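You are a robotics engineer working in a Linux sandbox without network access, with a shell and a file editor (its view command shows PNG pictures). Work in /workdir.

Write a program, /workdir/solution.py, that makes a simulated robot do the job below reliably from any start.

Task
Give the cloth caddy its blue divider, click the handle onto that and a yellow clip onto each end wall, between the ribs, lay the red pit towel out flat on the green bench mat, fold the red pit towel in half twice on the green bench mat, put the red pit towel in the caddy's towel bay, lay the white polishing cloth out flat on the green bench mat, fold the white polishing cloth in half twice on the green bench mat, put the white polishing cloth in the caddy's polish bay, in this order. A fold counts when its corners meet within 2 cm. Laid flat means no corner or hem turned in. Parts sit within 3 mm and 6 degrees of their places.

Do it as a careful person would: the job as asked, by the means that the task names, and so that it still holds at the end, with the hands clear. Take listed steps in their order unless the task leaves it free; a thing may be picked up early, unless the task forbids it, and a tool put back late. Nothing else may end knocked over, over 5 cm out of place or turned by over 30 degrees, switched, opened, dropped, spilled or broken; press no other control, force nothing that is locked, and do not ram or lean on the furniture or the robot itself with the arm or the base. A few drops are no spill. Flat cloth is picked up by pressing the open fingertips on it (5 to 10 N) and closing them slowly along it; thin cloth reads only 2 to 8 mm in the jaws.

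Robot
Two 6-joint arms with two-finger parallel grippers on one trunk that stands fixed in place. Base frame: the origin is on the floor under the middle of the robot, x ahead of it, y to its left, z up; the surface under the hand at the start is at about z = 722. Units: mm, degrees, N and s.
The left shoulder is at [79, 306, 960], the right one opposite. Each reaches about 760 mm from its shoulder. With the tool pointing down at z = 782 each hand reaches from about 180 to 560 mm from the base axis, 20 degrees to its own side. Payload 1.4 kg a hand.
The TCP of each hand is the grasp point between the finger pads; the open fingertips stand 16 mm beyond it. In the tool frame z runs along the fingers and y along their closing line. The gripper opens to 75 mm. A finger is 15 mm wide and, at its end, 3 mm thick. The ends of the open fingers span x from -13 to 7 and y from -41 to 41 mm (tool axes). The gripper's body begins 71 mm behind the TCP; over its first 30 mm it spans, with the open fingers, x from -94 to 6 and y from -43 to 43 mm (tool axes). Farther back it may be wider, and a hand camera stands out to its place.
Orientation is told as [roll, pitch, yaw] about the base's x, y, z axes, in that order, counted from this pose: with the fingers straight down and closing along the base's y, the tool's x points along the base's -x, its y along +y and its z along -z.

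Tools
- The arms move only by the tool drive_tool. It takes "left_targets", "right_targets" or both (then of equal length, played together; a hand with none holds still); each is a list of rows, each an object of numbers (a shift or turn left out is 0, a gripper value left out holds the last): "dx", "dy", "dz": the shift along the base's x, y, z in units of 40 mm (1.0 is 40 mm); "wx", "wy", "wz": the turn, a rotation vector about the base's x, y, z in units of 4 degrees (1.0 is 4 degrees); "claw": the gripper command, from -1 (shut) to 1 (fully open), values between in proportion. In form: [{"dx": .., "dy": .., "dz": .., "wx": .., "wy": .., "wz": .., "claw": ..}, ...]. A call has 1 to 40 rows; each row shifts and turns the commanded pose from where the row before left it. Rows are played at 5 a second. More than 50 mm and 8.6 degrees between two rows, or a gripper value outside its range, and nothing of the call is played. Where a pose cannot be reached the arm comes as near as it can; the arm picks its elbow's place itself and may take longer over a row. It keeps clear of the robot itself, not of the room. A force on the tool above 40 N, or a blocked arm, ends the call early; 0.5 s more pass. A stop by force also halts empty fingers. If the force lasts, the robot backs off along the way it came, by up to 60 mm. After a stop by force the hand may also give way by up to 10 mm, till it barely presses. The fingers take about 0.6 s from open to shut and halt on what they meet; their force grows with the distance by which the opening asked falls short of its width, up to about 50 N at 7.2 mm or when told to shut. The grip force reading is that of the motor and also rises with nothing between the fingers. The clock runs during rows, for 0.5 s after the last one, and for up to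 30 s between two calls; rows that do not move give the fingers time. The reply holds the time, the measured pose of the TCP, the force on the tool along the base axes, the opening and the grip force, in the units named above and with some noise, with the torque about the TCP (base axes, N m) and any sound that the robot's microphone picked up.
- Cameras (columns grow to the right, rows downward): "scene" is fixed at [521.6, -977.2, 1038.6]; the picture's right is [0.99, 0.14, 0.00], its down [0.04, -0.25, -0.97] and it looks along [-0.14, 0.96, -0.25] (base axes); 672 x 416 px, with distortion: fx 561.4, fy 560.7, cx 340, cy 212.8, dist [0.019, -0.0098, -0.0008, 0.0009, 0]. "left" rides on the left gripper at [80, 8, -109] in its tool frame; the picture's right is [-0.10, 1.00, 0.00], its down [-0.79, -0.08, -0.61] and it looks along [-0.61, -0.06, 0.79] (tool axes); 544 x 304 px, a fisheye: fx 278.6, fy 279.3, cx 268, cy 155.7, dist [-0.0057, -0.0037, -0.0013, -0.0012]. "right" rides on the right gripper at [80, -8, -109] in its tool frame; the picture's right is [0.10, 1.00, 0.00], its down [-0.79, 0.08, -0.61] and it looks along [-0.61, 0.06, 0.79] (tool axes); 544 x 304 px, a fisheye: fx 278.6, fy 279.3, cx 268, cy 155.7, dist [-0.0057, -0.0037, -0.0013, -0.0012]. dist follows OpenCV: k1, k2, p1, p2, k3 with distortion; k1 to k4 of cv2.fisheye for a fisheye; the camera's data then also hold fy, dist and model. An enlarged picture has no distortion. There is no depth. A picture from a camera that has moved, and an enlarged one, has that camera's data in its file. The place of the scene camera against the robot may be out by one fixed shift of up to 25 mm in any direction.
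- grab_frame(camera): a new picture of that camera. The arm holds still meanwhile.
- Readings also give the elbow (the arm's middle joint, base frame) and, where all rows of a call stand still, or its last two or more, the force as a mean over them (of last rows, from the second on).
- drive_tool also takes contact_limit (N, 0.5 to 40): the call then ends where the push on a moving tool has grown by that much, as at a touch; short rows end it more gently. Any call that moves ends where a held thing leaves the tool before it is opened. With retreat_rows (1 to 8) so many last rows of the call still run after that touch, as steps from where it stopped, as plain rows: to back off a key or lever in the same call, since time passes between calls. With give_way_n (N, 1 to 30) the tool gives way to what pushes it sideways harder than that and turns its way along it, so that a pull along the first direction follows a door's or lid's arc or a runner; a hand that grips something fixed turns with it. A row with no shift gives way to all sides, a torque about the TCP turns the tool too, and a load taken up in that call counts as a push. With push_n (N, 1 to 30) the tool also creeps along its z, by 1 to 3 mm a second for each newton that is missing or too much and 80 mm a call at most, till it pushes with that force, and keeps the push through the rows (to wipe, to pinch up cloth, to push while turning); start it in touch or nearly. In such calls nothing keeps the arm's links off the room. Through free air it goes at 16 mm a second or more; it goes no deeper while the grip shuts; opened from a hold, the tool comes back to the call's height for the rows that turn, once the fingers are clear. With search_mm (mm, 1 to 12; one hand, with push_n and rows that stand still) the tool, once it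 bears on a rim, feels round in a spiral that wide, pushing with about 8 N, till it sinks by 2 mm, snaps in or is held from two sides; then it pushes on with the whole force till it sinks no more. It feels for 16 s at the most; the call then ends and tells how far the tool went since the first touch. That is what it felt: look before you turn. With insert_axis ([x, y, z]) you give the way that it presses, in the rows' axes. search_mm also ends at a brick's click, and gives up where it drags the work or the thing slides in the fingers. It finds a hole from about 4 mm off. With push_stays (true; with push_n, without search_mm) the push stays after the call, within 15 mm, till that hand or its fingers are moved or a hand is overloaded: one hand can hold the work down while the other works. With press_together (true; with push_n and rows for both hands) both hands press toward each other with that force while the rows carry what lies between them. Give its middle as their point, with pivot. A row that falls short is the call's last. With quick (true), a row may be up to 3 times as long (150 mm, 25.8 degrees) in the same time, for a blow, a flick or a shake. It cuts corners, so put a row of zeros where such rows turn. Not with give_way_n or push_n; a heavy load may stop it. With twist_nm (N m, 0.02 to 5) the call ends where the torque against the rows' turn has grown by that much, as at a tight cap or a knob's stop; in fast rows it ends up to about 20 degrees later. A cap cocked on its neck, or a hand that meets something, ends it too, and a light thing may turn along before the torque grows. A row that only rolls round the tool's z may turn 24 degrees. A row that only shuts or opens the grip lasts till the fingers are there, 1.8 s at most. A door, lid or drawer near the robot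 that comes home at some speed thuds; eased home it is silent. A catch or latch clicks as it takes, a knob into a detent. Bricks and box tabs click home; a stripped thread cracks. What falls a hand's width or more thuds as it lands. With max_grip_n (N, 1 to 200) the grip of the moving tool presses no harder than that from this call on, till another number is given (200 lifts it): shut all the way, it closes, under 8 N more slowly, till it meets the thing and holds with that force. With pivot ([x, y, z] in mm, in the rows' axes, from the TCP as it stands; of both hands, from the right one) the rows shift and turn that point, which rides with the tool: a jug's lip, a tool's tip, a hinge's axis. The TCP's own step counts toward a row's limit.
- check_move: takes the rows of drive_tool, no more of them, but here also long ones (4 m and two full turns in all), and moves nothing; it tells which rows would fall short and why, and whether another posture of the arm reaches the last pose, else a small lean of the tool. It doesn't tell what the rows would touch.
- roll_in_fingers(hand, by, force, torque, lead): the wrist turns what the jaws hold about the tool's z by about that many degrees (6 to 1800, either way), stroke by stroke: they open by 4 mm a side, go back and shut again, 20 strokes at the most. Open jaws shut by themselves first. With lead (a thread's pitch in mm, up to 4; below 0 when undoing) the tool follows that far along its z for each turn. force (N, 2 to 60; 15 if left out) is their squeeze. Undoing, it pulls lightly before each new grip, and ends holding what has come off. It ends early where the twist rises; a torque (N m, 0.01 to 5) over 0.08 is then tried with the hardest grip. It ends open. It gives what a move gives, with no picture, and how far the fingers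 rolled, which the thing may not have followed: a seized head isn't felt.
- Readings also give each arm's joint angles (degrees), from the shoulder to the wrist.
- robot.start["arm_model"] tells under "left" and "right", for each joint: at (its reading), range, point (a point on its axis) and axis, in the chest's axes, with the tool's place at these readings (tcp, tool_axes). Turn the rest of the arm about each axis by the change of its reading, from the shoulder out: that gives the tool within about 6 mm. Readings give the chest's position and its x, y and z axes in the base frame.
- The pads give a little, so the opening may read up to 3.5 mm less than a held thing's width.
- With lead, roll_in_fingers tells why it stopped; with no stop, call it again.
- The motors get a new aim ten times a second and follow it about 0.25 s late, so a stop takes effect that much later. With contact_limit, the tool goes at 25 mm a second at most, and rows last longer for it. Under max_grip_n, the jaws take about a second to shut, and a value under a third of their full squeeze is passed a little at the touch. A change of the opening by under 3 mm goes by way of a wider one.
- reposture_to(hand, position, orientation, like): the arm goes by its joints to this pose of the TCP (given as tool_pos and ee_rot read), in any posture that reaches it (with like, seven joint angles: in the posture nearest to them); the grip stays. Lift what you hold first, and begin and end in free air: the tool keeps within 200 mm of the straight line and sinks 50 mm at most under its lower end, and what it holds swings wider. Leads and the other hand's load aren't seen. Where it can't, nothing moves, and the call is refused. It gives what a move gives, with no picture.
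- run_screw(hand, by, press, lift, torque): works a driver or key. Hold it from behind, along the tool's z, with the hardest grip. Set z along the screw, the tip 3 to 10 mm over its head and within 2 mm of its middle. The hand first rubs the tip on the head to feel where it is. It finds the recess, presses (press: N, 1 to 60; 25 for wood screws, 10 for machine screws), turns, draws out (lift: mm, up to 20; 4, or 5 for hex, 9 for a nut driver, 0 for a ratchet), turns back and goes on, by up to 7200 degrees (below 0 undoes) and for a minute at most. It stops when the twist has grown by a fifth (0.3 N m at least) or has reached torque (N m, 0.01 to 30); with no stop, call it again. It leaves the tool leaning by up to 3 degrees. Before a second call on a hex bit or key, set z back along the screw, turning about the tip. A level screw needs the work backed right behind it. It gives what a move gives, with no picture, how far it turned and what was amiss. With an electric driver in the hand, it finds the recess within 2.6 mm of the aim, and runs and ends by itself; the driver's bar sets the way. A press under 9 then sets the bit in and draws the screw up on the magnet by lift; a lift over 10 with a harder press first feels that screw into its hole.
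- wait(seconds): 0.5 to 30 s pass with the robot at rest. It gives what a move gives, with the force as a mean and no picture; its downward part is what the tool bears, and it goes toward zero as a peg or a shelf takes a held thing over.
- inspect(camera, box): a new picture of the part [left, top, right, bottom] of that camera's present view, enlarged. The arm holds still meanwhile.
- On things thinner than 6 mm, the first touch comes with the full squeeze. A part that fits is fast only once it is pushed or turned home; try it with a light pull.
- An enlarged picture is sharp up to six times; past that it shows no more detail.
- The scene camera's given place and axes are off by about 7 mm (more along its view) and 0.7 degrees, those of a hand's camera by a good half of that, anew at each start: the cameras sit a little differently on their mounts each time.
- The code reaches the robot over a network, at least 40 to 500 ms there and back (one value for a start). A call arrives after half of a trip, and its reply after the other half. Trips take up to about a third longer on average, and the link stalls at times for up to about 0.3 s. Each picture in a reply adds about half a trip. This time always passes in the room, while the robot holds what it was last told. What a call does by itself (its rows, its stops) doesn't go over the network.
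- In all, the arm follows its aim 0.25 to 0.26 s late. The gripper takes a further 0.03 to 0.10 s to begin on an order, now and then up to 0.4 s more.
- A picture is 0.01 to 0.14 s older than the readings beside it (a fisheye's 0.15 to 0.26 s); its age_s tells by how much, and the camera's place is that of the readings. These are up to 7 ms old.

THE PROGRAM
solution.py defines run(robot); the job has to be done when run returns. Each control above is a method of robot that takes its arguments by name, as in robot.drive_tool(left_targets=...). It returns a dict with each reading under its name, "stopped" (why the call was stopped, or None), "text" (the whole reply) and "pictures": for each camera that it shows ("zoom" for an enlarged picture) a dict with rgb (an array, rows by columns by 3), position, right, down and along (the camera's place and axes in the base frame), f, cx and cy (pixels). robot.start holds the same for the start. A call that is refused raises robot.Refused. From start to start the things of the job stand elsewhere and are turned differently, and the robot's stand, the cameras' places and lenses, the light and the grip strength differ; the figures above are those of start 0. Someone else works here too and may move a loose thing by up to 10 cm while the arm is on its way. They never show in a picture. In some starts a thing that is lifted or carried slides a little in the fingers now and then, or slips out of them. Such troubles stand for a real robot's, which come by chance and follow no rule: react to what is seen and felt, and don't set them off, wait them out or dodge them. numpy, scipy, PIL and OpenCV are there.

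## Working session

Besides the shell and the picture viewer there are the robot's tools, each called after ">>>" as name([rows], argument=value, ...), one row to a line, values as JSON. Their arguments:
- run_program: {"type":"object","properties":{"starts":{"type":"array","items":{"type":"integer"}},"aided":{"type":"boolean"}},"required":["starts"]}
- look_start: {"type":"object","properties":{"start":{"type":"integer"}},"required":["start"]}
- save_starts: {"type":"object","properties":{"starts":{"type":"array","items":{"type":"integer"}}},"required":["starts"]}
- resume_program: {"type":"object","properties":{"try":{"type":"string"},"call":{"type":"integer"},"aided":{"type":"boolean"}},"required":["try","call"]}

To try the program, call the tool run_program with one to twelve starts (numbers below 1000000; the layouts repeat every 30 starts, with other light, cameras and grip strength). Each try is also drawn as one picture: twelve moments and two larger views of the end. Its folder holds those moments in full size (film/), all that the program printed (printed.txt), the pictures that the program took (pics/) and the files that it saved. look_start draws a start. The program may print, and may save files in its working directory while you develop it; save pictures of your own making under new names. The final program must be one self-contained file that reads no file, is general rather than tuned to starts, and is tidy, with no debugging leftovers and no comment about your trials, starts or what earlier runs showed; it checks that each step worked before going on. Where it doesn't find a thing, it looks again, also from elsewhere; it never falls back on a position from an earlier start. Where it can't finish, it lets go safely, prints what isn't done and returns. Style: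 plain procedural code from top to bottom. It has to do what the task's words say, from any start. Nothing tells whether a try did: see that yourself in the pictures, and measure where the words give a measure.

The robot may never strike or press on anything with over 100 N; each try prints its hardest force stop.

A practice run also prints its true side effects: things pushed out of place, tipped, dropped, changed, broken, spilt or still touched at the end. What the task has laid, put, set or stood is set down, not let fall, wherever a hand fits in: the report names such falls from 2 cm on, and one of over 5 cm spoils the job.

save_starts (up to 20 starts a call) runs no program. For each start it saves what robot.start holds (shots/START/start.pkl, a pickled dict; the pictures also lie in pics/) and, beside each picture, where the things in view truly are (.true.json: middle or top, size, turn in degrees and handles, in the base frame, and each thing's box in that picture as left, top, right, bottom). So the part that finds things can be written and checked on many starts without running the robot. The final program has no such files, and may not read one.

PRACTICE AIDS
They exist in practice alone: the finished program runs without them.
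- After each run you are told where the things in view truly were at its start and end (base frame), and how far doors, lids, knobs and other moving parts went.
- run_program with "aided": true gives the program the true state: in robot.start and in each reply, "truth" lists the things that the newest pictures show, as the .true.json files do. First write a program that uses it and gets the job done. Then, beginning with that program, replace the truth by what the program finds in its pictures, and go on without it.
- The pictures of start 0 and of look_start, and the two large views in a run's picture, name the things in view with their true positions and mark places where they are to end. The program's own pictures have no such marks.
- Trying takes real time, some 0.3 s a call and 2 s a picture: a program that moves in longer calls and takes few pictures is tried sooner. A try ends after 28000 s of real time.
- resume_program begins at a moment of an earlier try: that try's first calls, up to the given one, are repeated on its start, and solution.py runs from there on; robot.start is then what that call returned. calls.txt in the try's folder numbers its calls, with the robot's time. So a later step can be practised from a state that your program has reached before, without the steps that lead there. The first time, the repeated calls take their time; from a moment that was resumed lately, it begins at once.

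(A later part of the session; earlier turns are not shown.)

>>> run_program(starts=[0,1,4,7,10,13,17,18,24,25,29,15], aided=true)

```text
start 0: the program ran to its end; ended at 138 s after 81 calls; force stops 0; side effects: none; picture: runs/007_start0/film.png
truly, at the start (base frame, mm): blue divider middle [625.0, -100.0, 757.0], turned -90.0 degrees; carrying handle middle [335.0, 93.0, 736.0], turned -90.0 degrees; yellow label clip middle [412.0, 131.0, 735.0], turned -90.0 degrees; yellow label clip middle [426.0, 54.0, 735.0], turned 91.0 degrees; red pit towel middle [673.0, -449.0, 739.0], its own corners [[630.0, -424.0, 725.0], [612.0, -538.0, 728.0], [759.0, -400.0, 725.0], [642.0, -322.0, 726.0]], 40% lying open; green bench mat top [435.0, -175.0, 724.0], turned -90.0 degrees; caddy's towel bay top [549.0, 93.0, 726.0], turned -90.0 degrees; white polishing cloth middle [355.0, -444.0, 739.0], its own corners [[276.0, -385.0, 742.0], [272.0, -447.0, 736.0], [431.0, -481.0, 723.0], [404.0, -357.0, 723.0]], 25% lying open; caddy's polish bay top [371.0, 93.0, 726.0], turned -90.0 degrees; green club t-shirt middle [418.0, 356.0, 748.0], its own corners (two of the hem, then the upper outer ends) [[524.0, 305.0, 724.0], [429.0, 400.0, 724.0], [426.0, 369.0, 728.0], [461.0, 267.0, 723.0]], the middle of its top edge [352.0, 372.0, 726.0], 22% lying open; folded blue t-shirt middle [688.0, 364.0, 753.0], turned -89.0 degrees; folded blue t-shirt middle [685.0, 367.0, 732.0], turned -91.0 degrees; cloth caddy middle [460.0, 93.0, 744.0], turned -90.0 degrees
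truly, at the end (base frame, mm): blue divider middle [625.0, -100.0, 757.0], turned -90.0 degrees; carrying handle middle [335.0, 93.0, 736.0], turned -90.0 degrees; yellow label clip middle [412.0, 131.0, 735.0], turned -90.0 degrees; yellow label clip middle [426.0, 54.0, 735.0], turned 91.0 degrees; red pit towel middle [673.0, -449.0, 739.0], its own corners [[630.0, -424.0, 725.0], [612.0, -538.0, 728.0], [759.0, -400.0, 725.0], [642.0, -322.0, 726.0]], 40% lying open; green bench mat top [435.0, -175.0, 724.0], turned -90.0 degrees; caddy's towel bay top [549.0, 93.0, 726.0], turned -90.0 degrees; white polishing cloth middle [355.0, -444.0, 739.0], its own corners [[276.0, -385.0, 742.0], [272.0, -447.0, 736.0], [431.0, -481.0, 723.0], [404.0, -357.0, 723.0]], 25% lying open; caddy's polish bay top [371.0, 93.0, 726.0], turned -90.0 degrees; green club t-shirt middle [418.0, 356.0, 748.0], its own corners (two of the hem, then the upper outer ends) [[524.0, 305.0, 724.0], [429.0, 400.0, 724.0], [426.0, 369.0, 728.0], [461.0, 267.0, 723.0]], the middle of its top edge [352.0, 372.0, 726.0], 22% lying open; cloth caddy middle [460.0, 93.0, 744.0], turned -90.0 degrees

start 1: the program ran to its end; ended at 138 s after 86 calls; force stops 2, the hardest at 46 N; side effects: none; picture: runs/007_start1/film.png
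truly, at the start (base frame, mm): blue divider middle [575.0, -150.0, 757.0], turned -90.0 degrees; carrying handle middle [285.0, 43.0, 736.0], turned -90.0 degrees; yellow label clip middle [347.0, 64.0, 735.0], turned 147.0 degrees; yellow label clip middle [362.0, 5.0, 735.0], turned -90.0 degrees; red pit towel middle [607.0, -461.0, 740.0], its own corners [[581.0, -412.0, 726.0], [517.0, -519.0, 725.0], [729.0, -517.0, 727.0], [652.0, -339.0, 726.0]], 44% lying open; green bench mat top [385.0, -225.0, 724.0], turned -90.0 degrees; caddy's towel bay top [499.0, 43.0, 726.0], turned -90.0 degrees; white polishing cloth middle [372.0, -487.0, 737.0], its own corners [[312.0, -423.0, 723.0], [294.0, -476.0, 736.0], [440.0, -542.0, 723.0], [450.0, -437.0, 723.0]], 26% lying open; caddy's polish bay top [321.0, 43.0, 726.0], turned -90.0 degrees; cloth caddy middle [410.0, 43.0, 744.0], turned -90.0 degrees; green club t-shirt middle [367.0, 307.0, 748.0], its own corners (two of the hem, then the upper outer ends) [[474.0, 255.0, 724.0], [379.0, 350.0, 724.0], [376.0, 319.0, 728.0], [411.0, 218.0, 723.0]], the middle of its top edge [301.0, 322.0, 726.0], 22% lying open
truly, at the end (base frame, mm): blue divider middle [575.0, -150.0, 757.0], turned -90.0 degrees; carrying handle middle [285.0, 43.0, 736.0], turned -90.0 degrees; yellow label clip middle [347.0, 64.0, 735.0], turned 147.0 degrees; yellow label clip middle [362.0, 5.0, 735.0], turned -90.0 degrees; red pit towel middle [607.0, -461.0, 740.0], its own corners [[581.0, -412.0, 726.0], [517.0, -519.0, 725.0], [729.0, -517.0, 727.0], [652.0, -339.0, 726.0]], 44% lying open; green bench mat top [385.0, -225.0, 724.0], turned -90.0 degrees; caddy's towel bay top [499.0, 43.0, 726.0], turned -90.0 degrees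; white polishing cloth middle [372.0, -487.0, 737.0], its own corners [[312.0, -423.0, 723.0], [294.0, -476.0, 736.0], [440.0, -542.0, 723.0], [450.0, -437.0, 723.0]], 26% lying open; caddy's polish bay top [321.0, 43.0, 726.0], turned -90.0 degrees; green club t-shirt middle [367.0, 307.0, 748.0], its own corners (two of the hem, then the upper outer ends) [[474.0, 255.0, 724.0], [379.0, 350.0, 724.0], [376.0, 319.0, 728.0], [411.0, 218.0, 723.0]], the middle of its top edge [301.0, 322.0, 726.0], 22% lying open; cloth caddy middle [410.0, 43.0, 744.0], turned -90.0 degrees; folded blue t-shirt middle [638.0, 314.0, 753.0], turned -89.0 degrees; folded blue t-shirt middle [635.0, 318.0, 732.0], turned -91.0 degrees

start 4: the program ran to its end; ended at 126 s after 86 calls; force stops 0; side effects: none; picture: runs/007_start4/film.png
truly, at the start (base frame, mm): blue divider middle [575.0, -150.0, 757.0], turned -90.0 degrees; carrying handle middle [285.0, 43.0, 736.0], turned -90.0 degrees; yellow label clip middle [362.0, 81.0, 735.0], turned -90.0 degrees; yellow label clip middle [362.0, 5.0, 735.0], turned -90.0 degrees; red pit towel middle [609.0, -449.0, 737.0], its own corners [[523.0, -430.0, 725.0], [525.0, -525.0, 730.0], [716.0, -459.0, 725.0], [651.0, -302.0, 726.0]], 51% lying open; green bench mat top [385.0, -225.0, 724.0], turned -90.0 degrees; caddy's towel bay top [499.0, 43.0, 726.0], turned -90.0 degrees; white polishing cloth middle [357.0, -480.0, 738.0], its own corners [[277.0, -415.0, 735.0], [270.0, -481.0, 735.0], [425.0, -526.0, 723.0], [423.0, -400.0, 723.0]], 29% lying open; caddy's polish bay top [321.0, 43.0, 726.0], turned -90.0 degrees; cloth caddy middle [410.0, 43.0, 744.0], turned -90.0 degrees; green club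 t-shirt middle [368.0, 306.0, 748.0], its own corners (two of the hem, then the upper outer ends) [[474.0, 255.0, 724.0], [379.0, 350.0, 724.0], [376.0, 319.0, 728.0], [411.0, 217.0, 723.0]], the middle of its top edge [302.0, 322.0, 726.0], 22% lying open
truly, at the end (base frame, mm): blue divider middle [575.0, -150.0, 757.0], turned -90.0 degrees; carrying handle middle [285.0, 43.0, 736.0], turned -90.0 degrees; yellow label clip middle [362.0, 81.0, 735.0], turned -90.0 degrees; yellow label clip middle [362.0, 5.0, 735.0], turned -90.0 degrees; red pit towel middle [609.0, -449.0, 737.0], its own corners [[523.0, -430.0, 725.0], [525.0, -525.0, 730.0], [716.0, -459.0, 725.0], [651.0, -302.0, 726.0]], 51% lying open; green bench mat top [385.0, -225.0, 724.0], turned -90.0 degrees; caddy's towel bay top [499.0, 43.0, 726.0], turned -90.0 degrees; white polishing cloth middle [357.0, -480.0, 738.0], its own corners [[277.0, -415.0, 735.0], [270.0, -481.0, 735.0], [425.0, -526.0, 723.0], [423.0, -400.0, 723.0]], 29% lying open; caddy's polish bay top [321.0, 43.0, 726.0], turned -90.0 degrees; green club t-shirt middle [368.0, 306.0, 748.0], its own corners (two of the hem, then the upper outer ends) [[474.0, 255.0, 724.0], [379.0, 350.0, 724.0], [376.0, 319.0, 728.0], [411.0, 217.0, 723.0]], the middle of its top edge [302.0, 322.0, 726.0], 22% lying open; cloth caddy middle [410.0, 43.0, 744.0], turned -90.0 degrees; folded blue t-shirt middle [638.0, 314.0, 753.0], turned -89.0 degrees; folded blue t-shirt middle [635.0, 317.0, 732.0], turned -91.0 degrees

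start 7: the program ran to its end; ended at 149 s after 96 calls; force stops 2, the hardest at 44 N; side effects: none; picture: runs/007_start7/film.png
truly, at the start (base frame, mm): blue divider middle [575.0, -100.0, 757.0], turned -90.0 degrees; carrying handle middle [288.0, 76.0, 736.0], turned -16.0 degrees; yellow label clip middle [363.0, 91.0, 735.0], turned -122.0 degrees; yellow label clip middle [368.0, 32.0, 735.0], turned -1.0 degrees; red pit towel middle [594.0, -452.0, 738.0], its own corners [[523.0, -432.0, 725.0], [518.0, -535.0, 731.0], [710.0, -531.0, 726.0], [622.0, -299.0, 726.0]], 51% lying open; green bench mat top [385.0, -175.0, 724.0], turned -90.0 degrees; caddy's towel bay top [499.0, 93.0, 726.0], turned -90.0 degrees; white polishing cloth middle [303.0, -438.0, 738.0], its own corners [[223.0, -394.0, 727.0], [225.0, -476.0, 737.0], [374.0, -443.0, 723.0], [337.0, -343.0, 723.0]], 27% lying open; caddy's polish bay top [321.0, 93.0, 726.0], turned -90.0 degrees; green club t-shirt middle [367.0, 357.0, 748.0], its own corners (two of the hem, then the upper outer ends) [[474.0, 305.0, 724.0], [379.0, 400.0, 724.0], [376.0, 369.0, 728.0], [411.0, 268.0, 723.0]], the middle of its top edge [301.0, 372.0, 726.0], 22% lying open; folded blue t-shirt middle [638.0, 364.0, 753.0], turned -89.0 degrees; folded blue t-shirt middle [635.0, 368.0, 732.0], turned -91.0 degrees; cloth caddy middle [410.0, 93.0, 744.0], turned -90.0 degrees
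truly, at the end (base frame, mm): blue divider middle [575.0, -100.0, 757.0], turned -90.0 degrees; carrying handle middle [288.0, 76.0, 736.0], turned -16.0 degrees; yellow label clip middle [363.0, 91.0, 735.0], turned -122.0 degrees; yellow label clip middle [368.0, 32.0, 735.0], turned -1.0 degrees; red pit towel middle [594.0, -452.0, 738.0], its own corners [[523.0, -432.0, 725.0], [518.0, -535.0, 731.0], [710.0, -531.0, 726.0], [622.0, -299.0, 726.0]], 51% lying open; green bench mat top [385.0, -175.0, 724.0], turned -90.0 degrees; caddy's towel bay top [499.0, 93.0, 726.0], turned -90.0 degrees; white polishing cloth middle [303.0, -438.0, 738.0], its own corners [[223.0, -394.0, 727.0], [225.0, -476.0, 737.0], [374.0, -443.0, 723.0], [337.0, -343.0, 723.0]], 27% lying open; caddy's polish bay top [321.0, 93.0, 726.0], turned -90.0 degrees; green club t-shirt middle [367.0, 357.0, 748.0], its own corners (two of the hem, then the upper outer ends) [[474.0, 305.0, 724.0], [379.0, 400.0, 724.0], [376.0, 369.0, 728.0], [411.0, 268.0, 723.0]], the middle of its top edge [301.0, 372.0, 726.0], 22% lying open; cloth caddy middle [410.0, 93.0, 744.0], turned -90.0 degrees; folded blue t-shirt middle [638.0, 364.0, 753.0], turned -89.0 degrees; folded blue t-shirt middle [635.0, 368.0, 732.0], turned -91.0 degrees

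start 10: the program ran to its end; ended at 119 s after 93 calls; force stops 0; side effects: none; picture: runs/007_start10/film.png
truly, at the start (base frame, mm): blue divider middle [625.0, -150.0, 757.0], turned -90.0 degrees; carrying handle middle [335.0, 43.0, 736.0], turned -90.0 degrees; yellow label clip middle [400.0, 38.0, 735.0], turned 175.0 degrees; yellow label clip middle [397.0, -13.0, 735.0], turned 123.0 degrees; red pit towel middle [610.0, -511.0, 739.0], its own corners [[532.0, -491.0, 725.0], [528.0, -587.0, 731.0], [708.0, -521.0, 725.0], [645.0, -365.0, 726.0]], 46% lying open; green bench mat top [435.0, -225.0, 724.0], turned -90.0 degrees; caddy's towel bay top [549.0, 43.0, 726.0], turned -90.0 degrees; white polishing cloth middle [364.0, -480.0, 740.0], its own corners [[276.0, -434.0, 737.0], [281.0, -496.0, 737.0], [442.0, -506.0, 723.0], [418.0, -391.0, 723.0]], 27% lying open; caddy's polish bay top [371.0, 43.0, 726.0], turned -90.0 degrees; green club t-shirt middle [417.0, 307.0, 748.0], its own corners (two of the hem, then the upper outer ends) [[524.0, 255.0, 724.0], [429.0, 350.0, 724.0], [426.0, 319.0, 728.0], [461.0, 218.0, 723.0]], the middle of its top edge [351.0, 322.0, 726.0], 22% lying open; folded blue t-shirt middle [688.0, 314.0, 753.0], turned -89.0 degrees; folded blue t-shirt middle [685.0, 318.0, 732.0], turned -91.0 degrees; cloth caddy middle [460.0, 43.0, 744.0], turned -90.0 degrees
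truly, at the end (base frame, mm): blue divider middle [625.0, -150.0, 757.0], turned -90.0 degrees; carrying handle middle [335.0, 43.0, 736.0], turned -90.0 degrees; yellow label clip middle [400.0, 38.0, 735.0], turned 175.0 degrees; yellow label clip middle [397.0, -13.0, 735.0], turned 123.0 degrees; red pit towel middle [610.0, -511.0, 739.0], its own corners [[532.0, -491.0, 725.0], [528.0, -587.0, 731.0], [708.0, -521.0, 725.0], [645.0, -365.0, 726.0]], 46% lying open; green bench mat top [435.0, -225.0, 724.0], turned -90.0 degrees; caddy's towel bay top [549.0, 43.0, 726.0], turned -90.0 degrees; white polishing cloth middle [364.0, -480.0, 740.0], its own corners [[276.0, -434.0, 737.0], [281.0, -496.0, 737.0], [442.0, -506.0, 723.0], [418.0, -391.0, 723.0]], 27% lying open; caddy's polish bay top [371.0, 43.0, 726.0], turned -90.0 degrees; green club t-shirt middle [417.0, 307.0, 748.0], its own corners (two of the hem, then the upper outer ends) [[524.0, 255.0, 724.0], [429.0, 350.0, 724.0], [426.0, 319.0, 728.0], [461.0, 218.0, 723.0]], the middle of its top edge [351.0, 322.0, 726.0], 22% lying open; cloth caddy middle [460.0, 43.0, 744.0], turned -90.0 degrees

start 13: the program ran to its end; ended at 121 s after 90 calls; force stops 1, the hardest at 42 N; side effects: none; picture: runs/007_start13/film.png
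truly, at the start (base frame, mm): blue divider middle [625.0, -100.0, 757.0], turned -90.0 degrees; carrying handle middle [324.0, 75.0, 736.0], turned -90.0 degrees; yellow label clip middle [412.0, 131.0, 735.0], turned -90.0 degrees; yellow label clip middle [395.0, 52.0, 735.0], turned 71.0 degrees; red pit towel middle [594.0, -380.0, 739.0], its own corners [[513.0, -352.0, 725.0], [510.0, -450.0, 728.0], [698.0, -388.0, 725.0], [633.0, -233.0, 727.0]], 48% lying open; green bench mat top [435.0, -175.0, 724.0], turned -90.0 degrees; caddy's towel bay top [549.0, 93.0, 726.0], turned -90.0 degrees; white polishing cloth middle [353.0, -447.0, 739.0], its own corners [[283.0, -389.0, 738.0], [277.0, -461.0, 737.0], [426.0, -479.0, 723.0], [381.0, -353.0, 723.0]], 24% lying open; caddy's polish bay top [371.0, 93.0, 726.0], turned -90.0 degrees; green club t-shirt middle [418.0, 356.0, 748.0], its own corners (two of the hem, then the upper outer ends) [[524.0, 305.0, 724.0], [429.0, 400.0, 724.0], [426.0, 369.0, 728.0], [461.0, 267.0, 723.0]], the middle of its top edge [352.0, 372.0, 726.0], 22% lying open; folded blue t-shirt middle [688.0, 364.0, 753.0], turned -89.0 degrees; folded blue t-shirt middle [685.0, 367.0, 732.0], turned -91.0 degrees; cloth caddy middle [460.0, 93.0, 744.0], turned -90.0 degrees
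truly, at the end (base frame, mm): blue divider middle [625.0, -100.0, 757.0], turned -90.0 degrees; carrying handle middle [324.0, 75.0, 736.0], turned -90.0 degrees; yellow label clip middle [412.0, 131.0, 735.0], turned -90.0 degrees; yellow label clip middle [395.0, 52.0, 735.0], turned 71.0 degrees; red pit towel middle [594.0, -380.0, 739.0], its own corners [[513.0, -352.0, 725.0], [510.0, -450.0, 728.0], [698.0, -388.0, 725.0], [633.0, -233.0, 727.0]], 48% lying open; green bench mat top [435.0, -175.0, 724.0], turned -90.0 degrees; caddy's towel bay top [549.0, 93.0, 726.0], turned -90.0 degrees; white polishing cloth middle [353.0, -447.0, 739.0], its own corners [[283.0, -389.0, 738.0], [277.0, -461.0, 737.0], [426.0, -479.0, 723.0], [381.0, -353.0, 723.0]], 24% lying open; caddy's polish bay top [371.0, 93.0, 726.0], turned -90.0 degrees; green club t-shirt middle [418.0, 356.0, 748.0], its own corners (two of the hem, then the upper outer ends) [[524.0, 305.0, 724.0], [429.0, 400.0, 724.0], [426.0, 369.0, 728.0], [461.0, 267.0, 723.0]], the middle of its top edge [352.0, 372.0, 726.0], 22% lying open; cloth caddy middle [460.0, 93.0, 744.0], turned -90.0 degrees; folded blue t-shirt middle [688.0, 364.0, 753.0], turned -89.0 degrees

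start 17: the program ran to its end; ended at 120 s after 84 calls; force stops 0; side effects: none; picture: runs/007_start17/film.png
truly, at the start (base frame, mm): blue divider middle [675.0, -100.0, 757.0], turned -90.0 degrees; carrying handle middle [385.0, 93.0, 736.0], turned -90.0 degrees; yellow label clip middle [444.0, 110.0, 735.0], turned 76.0 degrees; yellow label clip middle [444.0, 49.0, 735.0], turned -61.0 degrees; red pit towel middle [667.0, -418.0, 738.0], its own corners [[597.0, -383.0, 725.0], [585.0, -501.0, 727.0], [770.0, -434.0, 725.0], [707.0, -272.0, 727.0]], 47% lying open; green bench mat top [485.0, -175.0, 724.0], turned -90.0 degrees; caddy's towel bay top [599.0, 93.0, 726.0], turned -90.0 degrees; white polishing cloth middle [445.0, -463.0, 740.0], its own corners [[356.0, -418.0, 741.0], [363.0, -482.0, 737.0], [518.0, -490.0, 723.0], [494.0, -371.0, 723.0]], 26% lying open; caddy's polish bay top [421.0, 93.0, 726.0], turned -90.0 degrees; green club t-shirt middle [468.0, 356.0, 748.0], its own corners (two of the hem, then the upper outer ends) [[574.0, 305.0, 724.0], [479.0, 400.0, 724.0], [476.0, 369.0, 728.0], [511.0, 267.0, 723.0]], the middle of its top edge [402.0, 372.0, 726.0], 22% lying open; folded blue t-shirt middle [738.0, 364.0, 753.0], turned -89.0 degrees; folded blue t-shirt middle [735.0, 367.0, 732.0], turned -91.0 degrees; cloth caddy middle [510.0, 93.0, 744.0], turned -90.0 degrees
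truly, at the end (base frame, mm): blue divider middle [675.0, -100.0, 757.0], turned -90.0 degrees; carrying handle middle [385.0, 93.0, 736.0], turned -90.0 degrees; yellow label clip middle [444.0, 110.0, 735.0], turned 76.0 degrees; yellow label clip middle [444.0, 49.0, 735.0], turned -61.0 degrees; red pit towel middle [667.0, -418.0, 738.0], its own corners [[597.0, -383.0, 725.0], [585.0, -501.0, 727.0], [770.0, -434.0, 725.0], [707.0, -272.0, 727.0]], 47% lying open; green bench mat top [485.0, -175.0, 724.0], turned -90.0 degrees; caddy's towel bay top [599.0, 93.0, 726.0], turned -90.0 degrees; white polishing cloth middle [445.0, -463.0, 740.0], its own corners [[356.0, -418.0, 741.0], [363.0, -482.0, 737.0], [518.0, -490.0, 723.0], [494.0, -371.0, 723.0]], 26% lying open; caddy's polish bay top [421.0, 93.0, 726.0], turned -90.0 degrees; green club t-shirt middle [468.0, 356.0, 748.0], its own corners (two of the hem, then the upper outer ends) [[574.0, 305.0, 724.0], [479.0, 400.0, 724.0], [476.0, 369.0, 728.0], [511.0, 267.0, 723.0]], the middle of its top edge [402.0, 372.0, 726.0], 22% lying open; cloth caddy middle [510.0, 93.0, 744.0], turned -90.0 degrees

start 18: the program ran to its end; ended at 114 s after 86 calls; force stops 0; side effects: none; picture: runs/007_start18/film.png
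truly, at the start (base frame, mm): blue divider middle [575.0, -100.0, 757.0], turned -90.0 degrees; carrying handle middle [285.0, 93.0, 736.0], turned -90.0 degrees; yellow label clip middle [362.0, 131.0, 735.0], turned -90.0 degrees; yellow label clip middle [362.0, 55.0, 735.0], turned -90.0 degrees; red pit towel middle [618.0, -464.0, 739.0], its own corners [[551.0, -411.0, 725.0], [516.0, -502.0, 727.0], [718.0, -496.0, 726.0], [689.0, -332.0, 726.0]], 48% lying open; green bench mat top [385.0, -175.0, 724.0], turned -90.0 degrees; caddy's towel bay top [499.0, 93.0, 726.0], turned -90.0 degrees; white polishing cloth middle [303.0, -451.0, 738.0], its own corners [[233.0, -398.0, 726.0], [237.0, -466.0, 744.0], [375.0, -479.0, 723.0], [357.0, -363.0, 723.0]], 25% lying open; caddy's polish bay top [321.0, 93.0, 726.0], turned -90.0 degrees; green club t-shirt middle [367.0, 357.0, 748.0], its own corners (two of the hem, then the upper outer ends) [[474.0, 305.0, 724.0], [379.0, 400.0, 724.0], [376.0, 369.0, 728.0], [411.0, 268.0, 723.0]], the middle of its top edge [301.0, 372.0, 726.0], 22% lying open; cloth caddy middle [410.0, 93.0, 744.0], turned -90.0 degrees; folded blue t-shirt middle [638.0, 364.0, 753.0], turned -89.0 degrees; folded blue t-shirt middle [635.0, 368.0, 732.0], turned -91.0 degrees
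truly, at the end (base frame, mm): blue divider middle [575.0, -100.0, 757.0], turned -90.0 degrees; carrying handle middle [285.0, 93.0, 736.0], turned -90.0 degrees; yellow label clip middle [362.0, 131.0, 735.0], turned -90.0 degrees; yellow label clip middle [362.0, 55.0, 735.0], turned -90.0 degrees; red pit towel middle [618.0, -464.0, 739.0], its own corners [[551.0, -411.0, 725.0], [516.0, -502.0, 727.0], [718.0, -496.0, 726.0], [689.0, -332.0, 726.0]], 48% lying open; green bench mat top [385.0, -175.0, 724.0], turned -90.0 degrees; caddy's towel bay top [499.0, 93.0, 726.0], turned -90.0 degrees; white polishing cloth middle [303.0, -451.0, 738.0], its own corners [[233.0, -398.0, 726.0], [237.0, -466.0, 744.0], [375.0, -479.0, 723.0], [357.0, -363.0, 723.0]], 25% lying open; caddy's polish bay top [321.0, 93.0, 726.0], turned -90.0 degrees; green club t-shirt middle [367.0, 357.0, 748.0], its own corners (two of the hem, then the upper outer ends) [[474.0, 305.0, 724.0], [379.0, 400.0, 724.0], [376.0, 369.0, 728.0], [411.0, 268.0, 723.0]], the middle of its top edge [301.0, 372.0, 726.0], 22% lying open; cloth caddy middle [410.0, 93.0, 744.0], turned -90.0 degrees; folded blue t-shirt middle [638.0, 364.0, 753.0], turned -89.0 degrees; folded blue t-shirt middle [635.0, 368.0, 732.0], turned -91.0 degrees

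start 24: the program ran to its end; ended at 115 s after 88 calls; force stops 0; side effects: none; picture: runs/007_start24/film.png
truly, at the start (base frame, mm): blue divider middle [675.0, -100.0, 757.0], turned -90.0 degrees; carrying handle middle [385.0, 93.0, 736.0], turned -90.0 degrees; yellow label clip middle [462.0, 131.0, 735.0], turned -90.0 degrees; yellow label clip middle [467.0, 35.0, 735.0], turned -94.0 degrees; red pit towel middle [667.0, -427.0, 736.0], its own corners [[593.0, -379.0, 725.0], [561.0, -463.0, 725.0], [775.0, -454.0, 725.0], [749.0, -298.0, 727.0]], 51% lying open; green bench mat top [485.0, -175.0, 724.0], turned -90.0 degrees; caddy's towel bay top [599.0, 93.0, 726.0], turned -90.0 degrees; white polishing cloth middle [436.0, -417.0, 739.0], its own corners [[342.0, -370.0, 736.0], [352.0, -425.0, 737.0], [510.0, -450.0, 723.0], [478.0, -325.0, 726.0]], 27% lying open; caddy's polish bay top [421.0, 93.0, 726.0], turned -90.0 degrees; green club t-shirt middle [468.0, 356.0, 748.0], its own corners (two of the hem, then the upper outer ends) [[574.0, 305.0, 724.0], [479.0, 400.0, 724.0], [476.0, 369.0, 728.0], [511.0, 267.0, 723.0]], the middle of its top edge [402.0, 372.0, 726.0], 22% lying open; folded blue t-shirt middle [738.0, 364.0, 753.0], turned -89.0 degrees; folded blue t-shirt middle [735.0, 367.0, 732.0], turned -91.0 degrees; cloth caddy middle [510.0, 93.0, 744.0], turned -90.0 degrees
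truly, at the end (base frame, mm): blue divider middle [675.0, -100.0, 757.0], turned -90.0 degrees; carrying handle middle [385.0, 93.0, 736.0], turned -90.0 degrees; yellow label clip middle [462.0, 131.0, 735.0], turned -90.0 degrees; yellow label clip middle [467.0, 35.0, 735.0], turned -94.0 degrees; red pit towel middle [667.0, -427.0, 736.0], its own corners [[593.0, -379.0, 725.0], [561.0, -463.0, 725.0], [775.0, -454.0, 725.0], [749.0, -298.0, 727.0]], 51% lying open; green bench mat top [485.0, -175.0, 724.0], turned -90.0 degrees; caddy's towel bay top [599.0, 93.0, 726.0], turned -90.0 degrees; white polishing cloth middle [436.0, -417.0, 739.0], its own corners [[342.0, -370.0, 736.0], [352.0, -425.0, 737.0], [510.0, -450.0, 723.0], [478.0, -325.0, 726.0]], 27% lying open; caddy's polish bay top [421.0, 93.0, 726.0], turned -90.0 degrees; cloth caddy middle [510.0, 93.0, 744.0], turned -90.0 degrees; green club t-shirt middle [468.0, 356.0, 748.0], its own corners (two of the hem, then the upper outer ends) [[574.0, 305.0, 724.0], [479.0, 400.0, 724.0], [476.0, 369.0, 728.0], [511.0, 267.0, 723.0]], the middle of its top edge [402.0, 372.0, 726.0], 22% lying open

start 25: the program ran to its end; ended at 116 s after 91 calls; force stops 2, the hardest at 43 N; side effects: none; picture: runs/007_start25/film.png
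truly, at the start (base frame, mm): blue divider middle [625.0, -200.0, 757.0], turned -90.0 degrees; carrying handle middle [346.0, -19.0, 736.0], turned -2.0 degrees; yellow label clip middle [412.0, 31.0, 735.0], turned -90.0 degrees; yellow label clip middle [412.0, -45.0, 735.0], turned -90.0 degrees; red pit towel middle [622.0, -510.0, 738.0], its own corners [[530.0, -505.0, 725.0], [543.0, -595.0, 731.0], [728.0, -509.0, 726.0], [676.0, -386.0, 726.0]], 47% lying open; green bench mat top [435.0, -275.0, 724.0], turned -90.0 degrees; caddy's towel bay top [549.0, -7.0, 726.0], turned -90.0 degrees; white polishing cloth middle [358.0, -521.0, 739.0], its own corners [[279.0, -474.0, 723.0], [274.0, -537.0, 733.0], [444.0, -552.0, 723.0], [451.0, -475.0, 735.0]], 25% lying open; caddy's polish bay top [371.0, -7.0, 726.0], turned -90.0 degrees; green club t-shirt middle [418.0, 256.0, 748.0], its own corners (two of the hem, then the upper outer ends) [[524.0, 205.0, 724.0], [429.0, 300.0, 724.0], [426.0, 269.0, 728.0], [461.0, 167.0, 723.0]], the middle of its top edge [352.0, 272.0, 726.0], 22% lying open; folded blue t-shirt middle [688.0, 264.0, 753.0], turned -89.0 degrees; folded blue t-shirt middle [685.0, 267.0, 732.0], turned -91.0 degrees; cloth caddy middle [460.0, -7.0, 744.0], turned -90.0 degrees
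truly, at the end (base frame, mm): blue divider middle [625.0, -200.0, 757.0], turned -90.0 degrees; carrying handle middle [346.0, -19.0, 736.0], turned -2.0 degrees; yellow label clip middle [412.0, 31.0, 735.0], turned -90.0 degrees; yellow label clip middle [412.0, -45.0, 735.0], turned -90.0 degrees; red pit towel middle [622.0, -510.0, 738.0], its own corners [[530.0, -505.0, 725.0], [543.0, -595.0, 731.0], [728.0, -509.0, 726.0], [676.0, -386.0, 726.0]], 47% lying open; green bench mat top [435.0, -275.0, 724.0], turned -90.0 degrees; caddy's towel bay top [549.0, -7.0, 726.0], turned -90.0 degrees; white polishing cloth middle [358.0, -521.0, 739.0], its own corners [[279.0, -474.0, 723.0], [274.0, -537.0, 733.0], [444.0, -552.0, 723.0], [451.0, -475.0, 735.0]], 25% lying open; caddy's polish bay top [371.0, -7.0, 726.0], turned -90.0 degrees; green club t-shirt middle [418.0, 256.0, 748.0], its own corners (two of the hem, then the upper outer ends) [[524.0, 205.0, 724.0], [429.0, 300.0, 724.0], [426.0, 269.0, 728.0], [461.0, 167.0, 723.0]], the middle of its top edge [352.0, 272.0, 726.0], 22% lying open; cloth caddy middle [460.0, -7.0, 744.0], turned -90.0 degrees

start 29: the program ran to its end; ended at 159 s after 97 calls; force stops 0; side effects: none; picture: runs/007_start29/film.png
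truly, at the start (base frame, mm): blue divider middle [675.0, -150.0, 757.0], turned -90.0 degrees; carrying handle middle [372.0, 44.0, 736.0], turned -93.0 degrees; yellow label clip middle [462.0, 81.0, 735.0], turned -90.0 degrees; yellow label clip middle [462.0, 5.0, 735.0], turned -90.0 degrees; red pit towel middle [635.0, -517.0, 739.0], its own corners [[559.0, -485.0, 725.0], [549.0, -585.0, 730.0], [741.0, -541.0, 725.0], [686.0, -376.0, 727.0]], 46% lying open; green bench mat top [485.0, -225.0, 724.0], turned -90.0 degrees; caddy's towel bay top [599.0, 43.0, 726.0], turned -90.0 degrees; white polishing cloth middle [416.0, -490.0, 740.0], its own corners [[330.0, -437.0, 746.0], [343.0, -491.0, 742.0], [487.0, -530.0, 723.0], [468.0, -404.0, 723.0]], 25% lying open; caddy's polish bay top [421.0, 43.0, 726.0], turned -90.0 degrees; green club t-shirt middle [467.0, 307.0, 748.0], its own corners (two of the hem, then the upper outer ends) [[574.0, 255.0, 724.0], [479.0, 350.0, 724.0], [476.0, 319.0, 728.0], [511.0, 218.0, 723.0]], the middle of its top edge [401.0, 322.0, 726.0], 22% lying open; folded blue t-shirt middle [738.0, 314.0, 753.0], turned -89.0 degrees; folded blue t-shirt middle [735.0, 318.0, 732.0], turned -91.0 degrees; cloth caddy middle [510.0, 43.0, 744.0], turned -90.0 degrees
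truly, at the end (base frame, mm): blue divider middle [675.0, -150.0, 757.0], turned -90.0 degrees; carrying handle middle [372.0, 44.0, 736.0], turned -93.0 degrees; yellow label clip middle [462.0, 81.0, 735.0], turned -90.0 degrees; yellow label clip middle [462.0, 5.0, 735.0], turned -90.0 degrees; red pit towel middle [635.0, -517.0, 739.0], its own corners [[559.0, -485.0, 725.0], [549.0, -585.0, 730.0], [741.0, -541.0, 725.0], [686.0, -376.0, 727.0]], 46% lying open; green bench mat top [485.0, -225.0, 724.0], turned -90.0 degrees; caddy's towel bay top [599.0, 43.0, 726.0], turned -90.0 degrees; white polishing cloth middle [416.0, -490.0, 740.0], its own corners [[330.0, -437.0, 746.0], [343.0, -491.0, 742.0], [487.0, -530.0, 723.0], [468.0, -404.0, 723.0]], 25% lying open; caddy's polish bay top [421.0, 43.0, 726.0], turned -90.0 degrees; green club t-shirt middle [467.0, 307.0, 748.0], its own corners (two of the hem, then the upper outer ends) [[574.0, 255.0, 724.0], [479.0, 350.0, 724.0], [476.0, 319.0, 728.0], [511.0, 218.0, 723.0]], the middle of its top edge [401.0, 322.0, 726.0], 22% lying open; cloth caddy middle [510.0, 43.0, 744.0], turned -90.0 degrees

start 15: the program ran to its end; ended at 113 s after 87 calls; force stops 2, the hardest at 43 N; side effects: none; picture: runs/007_start15/film.png
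truly, at the start (base frame, mm): blue divider middle [575.0, -150.0, 757.0], turned -90.0 degrees; carrying handle middle [285.0, 43.0, 736.0], turned -90.0 degrees; yellow label clip middle [362.0, 81.0, 735.0], turned -90.0 degrees; yellow label clip middle [362.0, 5.0, 735.0], turned -90.0 degrees; red pit towel middle [612.0, -497.0, 738.0], its own corners [[539.0, -464.0, 725.0], [529.0, -577.0, 728.0], [720.0, -514.0, 725.0], [653.0, -353.0, 727.0]], 47% lying open; green bench mat top [385.0, -225.0, 724.0], turned -90.0 degrees; caddy's towel bay top [499.0, 43.0, 726.0], turned -90.0 degrees; white polishing cloth middle [380.0, -501.0, 741.0], its own corners [[289.0, -447.0, 742.0], [298.0, -520.0, 736.0], [468.0, -539.0, 723.0], [409.0, -410.0, 723.0]], 26% lying open; caddy's polish bay top [321.0, 43.0, 726.0], turned -90.0 degrees; green club t-shirt middle [367.0, 307.0, 748.0], its own corners (two of the hem, then the upper outer ends) [[474.0, 255.0, 724.0], [379.0, 350.0, 724.0], [376.0, 319.0, 728.0], [411.0, 218.0, 723.0]], the middle of its top edge [301.0, 322.0, 726.0], 22% lying open; folded blue t-shirt middle [638.0, 314.0, 753.0], turned -89.0 degrees; folded blue t-shirt middle [635.0, 318.0, 732.0], turned -91.0 degrees; cloth caddy middle [410.0, 43.0, 744.0], turned -90.0 degrees
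truly, at the end (base frame, mm): blue divider middle [575.0, -150.0, 757.0], turned -90.0 degrees; carrying handle middle [285.0, 43.0, 736.0], turned -90.0 degrees; yellow label clip middle [362.0, 81.0, 735.0], turned -90.0 degrees; yellow label clip middle [362.0, 5.0, 735.0], turned -90.0 degrees; red pit towel middle [612.0, -497.0, 738.0], its own corners [[539.0, -464.0, 725.0], [529.0, -577.0, 728.0], [720.0, -514.0, 725.0], [653.0, -353.0, 727.0]], 47% lying open; green bench mat top [385.0, -225.0, 724.0], turned -90.0 degrees; caddy's towel bay top [499.0, 43.0, 726.0], turned -90.0 degrees; white polishing cloth middle [380.0, -501.0, 741.0], its own corners [[289.0, -447.0, 742.0], [298.0, -520.0, 736.0], [468.0, -539.0, 723.0], [409.0, -410.0, 723.0]], 26% lying open; caddy's polish bay top [321.0, 43.0, 726.0], turned -90.0 degrees; green club t-shirt middle [367.0, 307.0, 748.0], its own corners (two of the hem, then the upper outer ends) [[474.0, 255.0, 724.0], [379.0, 350.0, 724.0], [376.0, 319.0, 728.0], [411.0, 218.0, 723.0]], the middle of its top edge [301.0, 322.0, 726.0], 22% lying open; cloth caddy middle [410.0, 43.0, 744.0], turned -90.0 degrees; folded blue t-shirt middle [638.0, 314.0, 753.0], turned -89.0 degrees; folded blue t-shirt middle [635.0, 318.0, 732.0], turned -91.0 degrees
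```

```bash
cd /workdir; for s in 0 1 7; do echo == $s; cut -c1-220 runs/007_start$s/log.txt; done
```

```text
== 0
22 cal [ 439.7 -171.9    0.5  463.2   94.7    0.2] [460.0  93.0   0.0] [3.2 3.7 0.5 2.9 3.7 0.5] cam [-0.4  4.6  4.5] [-3.5  1.6  3.3]
24 handle [ 0.2  0.0 -0.0] -0.23 [74.9 58.5]
24 clip [-1.0  0.4 -0.0] 0.69 [78.4 44.4]
24 clip [-0.5  0.5 -0.0] 2.62 [77.9 87.0]
33 settle left False 9 [-0.0  0.2 -0.8]
34   seen 0.93 [ 0.6  0.3 -0.5] [-0.1  0.1 -0.2]
35 settle left True 1 [0.0 0.3 0.1]
36   seen 0.93 [ 1.3 -0.1  0.1] [-0.2 -0.2 -0.4]
45 settle left False 9 [-1.1  0.3 -0.9]
46   seen 0.86 [-1.5  0.2 -3.6] [ 0.3  0.8 -0.2]
55 settle left False 9 [-0.1  1.0 -1.0]
56   seen 0.84 [-0.4  0.8 -2.4] [0.1 0.2 0.2]
58 settle right True 2 [-0.0  0.5  0.3]
59   seen 0.47 [ 2.5 -1.3 -3.9] [-0.4  0.1  0.2]
66 settle right True 7 [ 0.1  0.2 -0.3]
67   seen 0.55 [-0.2  0.2 -2.1] [0.4 0.1 0.0]
69 divider [-0.1  0.1 -0.0] 0.27 [55.6 87.1]
77 press 6 [-2.3, 0.3, 7.6] [0.1 1.5 2.6] [ 0.0  2.1  1.0 -2.1  0.3 -0.3]
78 press 14 [-1.0, 0.9, 11.2] [0.2 1.2 2.3] [ 0.0  3.2  1.2 -3.0  0.2 -0.3]
79 press 22 [-1.0, 0.3, 13.7] [0.1 2.0 2.0] [-0.1  4.2  1.3 -4.1  0.1 -0.3]
80 press 30 [-5.9, -1.0, 18.0] [0.2 1.4 1.6] [-0.1  5.2  1.2 -5.3 -0.1 -0.4]
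81 END sim 137.4 real 236.92 cpu 2.8
== 1
22 cal [ 380.5 -224.9   -0.7  409.4   42.6   -1.0] [410.0  43.0   0.0] [3.2 3.6 0.5 2.8 3.5 0.5] cam [1.4 1.7 0.9] [-3.7 -0.7  1.0]
24 handle [ 0.2 -0.4 -0.0] -0.13 [72.6 64.5]
24 clip [-0.3  0.6 -0.0] 1.94 [90.9 66.7]
24 clip [-1.0  0.8 -0.0] 2.91 [77.9 48.1]
33 settle left False 9 [ 1.4 -0.2 -0.1]
34   seen 0.92 [-0.4  0.5 -0.4] [ 0.1 -0.5  0.0]
43 settle left False 9 [-2.1  0.5 -0.5]
44   seen 0.92 [-3.1  0.5 -0.4] [0.3 0.1 0.2]
53 settle left False 9 [-1.1 -0.6 -1.9]
54   seen 0.07 [-1.7 -0.6 -1.5] [0.2 0.2 0.0]
58 settle left True 4 [-0.5 -0.1 -0.3]
59   seen 0.07 [-1.1 -0.4  0.3] [-0.3 -0.0 -0.1]
61 settle right True 2 [-0.3  0.2  0.4]
62   seen 0.64 [-0.6  0.5 -3.4] [-0.3  0.3  0.1]
71 settle right False 9 [-0.4 -0.4  0.3]
72   seen 0.77 [-0.5  0.8  0.2] [-0.0  0.0  0.0]
74 divider [ 0.1  0.2 -0.0] 0.13 [54.6 99.2]
82 press 6 [-16.1, -2.4, 21.0] [-5.2  1.4  2.3] [-0.1  3.8 -1.1 -4.4  0.3 -0.2]
83 press 14 [-22.2, -4.3, 31.6] [-5.1  1.4  1.4] [-0.1  5.5 -1.4 -5.9  0.2 -0.2]
84 TEXT  ['stopped in row 3 (right hand): the force on the tool passed its limit at 43 N (the readings are from after the stop); the commanded pose is now the measured one']
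84 press 22 [-3.0, -0.3, 5.2] [-3.4  3.9  3.4] [0.0 0.0 0.0 0.0 0.0 0.0]
85 TEXT  ['stopped in row 9 (right hand): the force on the tool passed its limit at 46 N (the readings are from after the stop); the commanded pose is now the measured one']
85 press 30 [-2.8, -0.1, 6.0] [-2.7  1.5  3.7] [0.0 0.0 0.0 0.0 0.0 0.0]
86 END sim 138.2 real 236.56 cpu 2.82
== 7
22 cal [ 382.7 -177.0   -0.3  409.6   89.9   -0.5] [410.0  93.0   0.0] [3.2 3.5 0.5 2.9 3.5 0.5] cam [-0.9 -0.4 -0.6] [-5.6  3.6  7.8]
24 handle [ 1.4 -0.4 -0.0] -2.29 [53.7 55.5]
24 clip [-0.8 -0.1  0.0] 0.33 [81.0 75.9]
24 clip [-0.3  0.5 -0.0] -3.55 [80.0 74.1]
33 settle left False 9 [ 0.9 -0.9  0.8]
34   seen 0.91 [-0.6 -0.5  0.8] [-0.2 -0.1 -0.0]
43 settle left False 9 [-0.7  1.1 -0.7]
44   seen 0.9 [-2.0  0.9 -1.1] [ 0.5  0.2 -0.3]
53 settle left False 9 [1.5 0.5 0.5]
54   seen 0.07 [-0.8  0.7  0.3] [-0.0  0.0  0.1]
63 settle left False 9 [-0.8 -0.4 -0.1]
64   seen 0.01 [-1.9 -0.2  0.6] [ 0.2  0.3 -0.2]
73 settle right False 9 [0.1 0.4 1.0]
74   seen 0.11 [-0.4  0.5  0.7] [-0.2  0.2 -0.1]
81 settle right True 7 [ 0.4  0.3 -0.2]
82   seen 0.11 [-0.5  0.3  0.6] [ 0.1 -0.1  0.1]
84 divider [ 0.9  0.3 -0.0] 0.11 [ 54.5 100.0]
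92 press 6 [-15.1, -4.3, 20.9] [-5.0 -2.9  2.9] [ 0.1  3.8 -1.3 -4.3 -0.1 -0.2]
93 press 14 [-21.5, -5.6, 30.2] [-4.9 -3.1  2.0] [ 0.1  5.4 -1.7 -5.5 -0.2 -0.1]
94 TEXT  ['stopped in row 3 (right hand): the force on the tool passed its limit at 44 N (the readings are from after the stop); the commanded pose is now the measured one']
94 press 22 [-5.1, -1.7, 8.2] [ 0.2 -0.7  2.9] [0.0 0.0 0.0 0.0 0.0 0.0]
95 TEXT  ['stopped in row 11 (right hand): the force on the tool passed its limit at 44 N (the readings are from after the stop); the commanded pose is now the measured one']
95 press 30 [-2.8, -0.1, 4.9] [ 0.4 -0.5  3.9] [0.0 0.0 0.0 0.0 0.0 0.0]
96 END sim 148.8 real 237.77 cpu 2.74
```

```bash
cd /workdir; for k in ' cal ' ' handle' ' clip' ' divider' EXC END; do grep -h "$k" runs/007_start*/log.txt | cut -c1-170; done
```

```text
22 cal [ 439.7 -171.9    0.5  463.2   94.7    0.2] [460.0  93.0   0.0] [3.2 3.7 0.5 2.9 3.7 0.5] cam [-0.4  4.6  4.5] [-3.5  1.6  3.3]
22 cal [ 380.5 -224.9   -0.7  409.4   42.6   -1.0] [410.0  43.0   0.0] [3.2 3.6 0.5 2.8 3.5 0.5] cam [1.4 1.7 0.9] [-3.7 -0.7  1.0]
22 cal [ 436.7 -230.3   -1.4  468.7   37.2   -1.6] [460.0  43.0   0.0] [3.3 3.8 0.5 2.8 3.8 0.5] cam [ 0.8  4.0 -3.0] [ 1.1 -2.2 -4.6]
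22 cal [ 432.6 -170.8    0.2  454.9   99.0   -0.0] [460.0  93.0   0.0] [3.2 4.0 0.6 3.0 3.7 0.5] cam [-6.0  0.4  6.2] [-3.0 -1.0  2.7]
22 cal [ 391.0 -219.0    0.7  412.9   50.3    0.6] [410.0  43.0   0.0] [3.3 3.6 0.5 2.9 3.5 0.5] cam [ 2.2 -5.6  0.3] [-4.8  0.9  2.8]
22 cal [ 476.7 -176.5    0.5  499.4   90.6    0.3] [510.0  93.0   0.0] [3.1 3.9 0.5 2.8 3.8 0.5] cam [-9.4 -0.7  5.1] [ 0.8 -1.6  2.0]
22 cal [ 370.1 -175.6    0.1  395.2   93.5   -0.1] [410.0  93.0   0.0] [3.4 3.6 0.5 3.0 3.5 0.5] cam [-0.7 -1.6  0.2] [-5.6  1.0  4.4]
22 cal [ 483.6 -171.5   -1.1  513.6   95.3   -1.2] [510.0  93.0   0.0] [3.1 3.9 0.5 2.8 3.9 0.5] cam [-2.9  1.1 12.2] [-3.6 -0.2  9.4]
22 cal [ 425.9 -278.0   -1.0  456.0  -11.3   -1.3] [460.0  -7.0   0.0] [3.4 3.8 0.5 2.8 3.7 0.5] cam [-3.5 -2.9  3.2] [-1.8  1.0  4.5]
25 cal [ 492.3 -217.0    1.2  512.3   52.4    1.0] [510.0  43.0   0.0] [3.7 4.1 0.5 3.0 4.1 0.5] cam [-0.2 -0.0  7.3] [ 1.4 -0.5 -1.2]
22 cal [ 377.3 -223.4    0.1  401.8   46.0    0.0] [410.0  43.0   0.0] [3.3 3.5 0.5 2.8 3.5 0.5] cam [-1.3 -0.9  1.0] [-6.7  2.2  2.8]
22 cal [ 382.7 -177.0   -0.3  409.6   89.9   -0.5] [410.0  93.0   0.0] [3.2 3.5 0.5 2.9 3.5 0.5] cam [-0.9 -0.4 -0.6] [-5.6  3.6  7.8]
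24 handle [ 0.2  0.0 -0.0] -0.23 [74.9 58.5]
24 handle [ 0.2 -0.4 -0.0] -0.13 [72.6 64.5]
24 handle [ 0.2 -0.6 -0.0] 0.04 [75.3 66.4]
24 handle [-35.7 -29.2   0.0] 0.04 [34.2 35.5]
24 handle [ 0.3  0.0 -0.0] -0.49 [72.1 86.2]
24 handle [ 0.8 -0.0 -0.0] -1.54 [74.9 59.6]
24 handle [ 0.0 -0.1 -0.0] -0.06 [72.6 58.5]
24 handle [ 0.6 -0.1 -0.0] -1.53 [75.4 61.7]
24 handle [ 1.7 -0.1 -0.0] -0.35 [52.8 64.5]
27 handle [ 1.4 -0.2 -0.0] -0.13 [56.1 58.2]
24 handle [ 0.2 -0.4 -0.0] -0.02 [71.1 66.4]
24 handle [ 1.4 -0.4 -0.0] -2.29 [53.7 55.5]
24 clip [-1.0  0.4 -0.0] 0.69 [78.4 44.4]
24 clip [-0.5  0.5 -0.0] 2.62 [77.9 87.0]
24 clip [-0.3  0.6 -0.0] 1.94 [90.9 66.7]
24 clip [-1.0  0.8 -0.0] 2.91 [77.9 48.1]
24 clip [ 1.7 -1.8 -0.0] -1.86 [88.2 50.0]
24 clip [-0.2  1.2 -0.0] -0.12 [87.8 74.1]
24 clip [-1.0  0.3 -0.0] 0.34 [79.3 44.4]
24 clip [-0.6  1.0 -0.0] 3.18 [78.4 40.7]
24 clip [-1.1  0.3 -0.0] 0.37 [81.6 59.3]
24 clip [-1.1  0.9 -0.0] 2.03 [78.2 63.0]
24 clip [ 0.1  0.8 -0.0] 1.63 [89.6 66.7]
24 clip [-1.0 -0.4 -0.0] 0.92 [84.3 74.1]
24 clip [-1.1  0.1 -0.0] 0.97 [79.5 48.1]
24 clip [-4.0  0.1 -0.0] 15.04 [78.2 33.3]
24 clip [-0.8  0.6 -0.0] 0.84 [78.2 59.3]
24 clip [-0.6  0.8 -0.0] 3.58 [76.4 72.2]
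24 clip [-1.2  0.1 -0.0] 0.59 [79.5 46.3]
24 clip [-1.8  0.9 -0.0] 6.65 [78.2 38.9]
27 clip [-1.1  0.5 -0.0] 0.75 [75.7 50.0]
27 clip [-1.1  0.9 -0.0] 1.18 [74.8 50.0]
24 clip [-1.0  1.2 -0.0] 2.47 [81.4 50.0]
24 clip [-1.0  0.4 -0.0] 0.55 [81.4 48.1]
24 clip [-0.8 -0.1  0.0] 0.33 [81.0 75.9]
24 clip [-0.3  0.5 -0.0] -3.55 [80.0 74.1]
69 divider [-0.1  0.1 -0.0] 0.27 [55.6 87.1]
74 divider [ 0.1  0.2 -0.0] 0.13 [54.6 99.2]
81 divider [-0.2  0.8 -0.0] 0.24 [54.3 84.7]
78 divider [ 7.6 -1.0  0.0] 0.27 [ 51.9 100.0]
76 divider [-1.0  0.9 -0.0] 0.05 [52.3 77.4]
72 divider [-0.1 -0.6 -0.0] 0.22 [55.7 87.1]
74 divider [ 0.8  1.9 -0.0] 0.37 [ 52.8 100.0]
78 divider [ 0.4  0.5 -0.0] 0.02 [ 53.7 100.0]
79 divider [ 0.5  2.3 -0.0] 0.09 [ 52.7 100.0]
85 divider [ 0.0 -0.8 -0.0] 0.02 [52.2 95.2]
74 divider [-0.3  0.1 -0.0] -0.06 [52.6 93.5]
84 divider [ 0.9  0.3 -0.0] 0.11 [ 54.5 100.0]
81 END sim 137.4 real 236.92 cpu 2.8
86 END sim 138.2 real 236.56 cpu 2.82
93 END sim 119.4 real 205.54 cpu 2.88
90 END sim 121.2 real 215.77 cpu 2.93
87 END sim 113.2 real 209.17 cpu 2.71
84 END sim 120.3 real 205.44 cpu 2.74
86 END sim 113.6 real 201.43 cpu 2.97
88 END sim 114.6 real 199.05 cpu 2.78
91 END sim 115.8 real 217.29 cpu 2.87
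97 END sim 158.7 real 247.5 cpu 3.36
86 END sim 126.4 real 203.71 cpu 2.73
96 END sim 148.8 real 237.77 cpu 2.74
```

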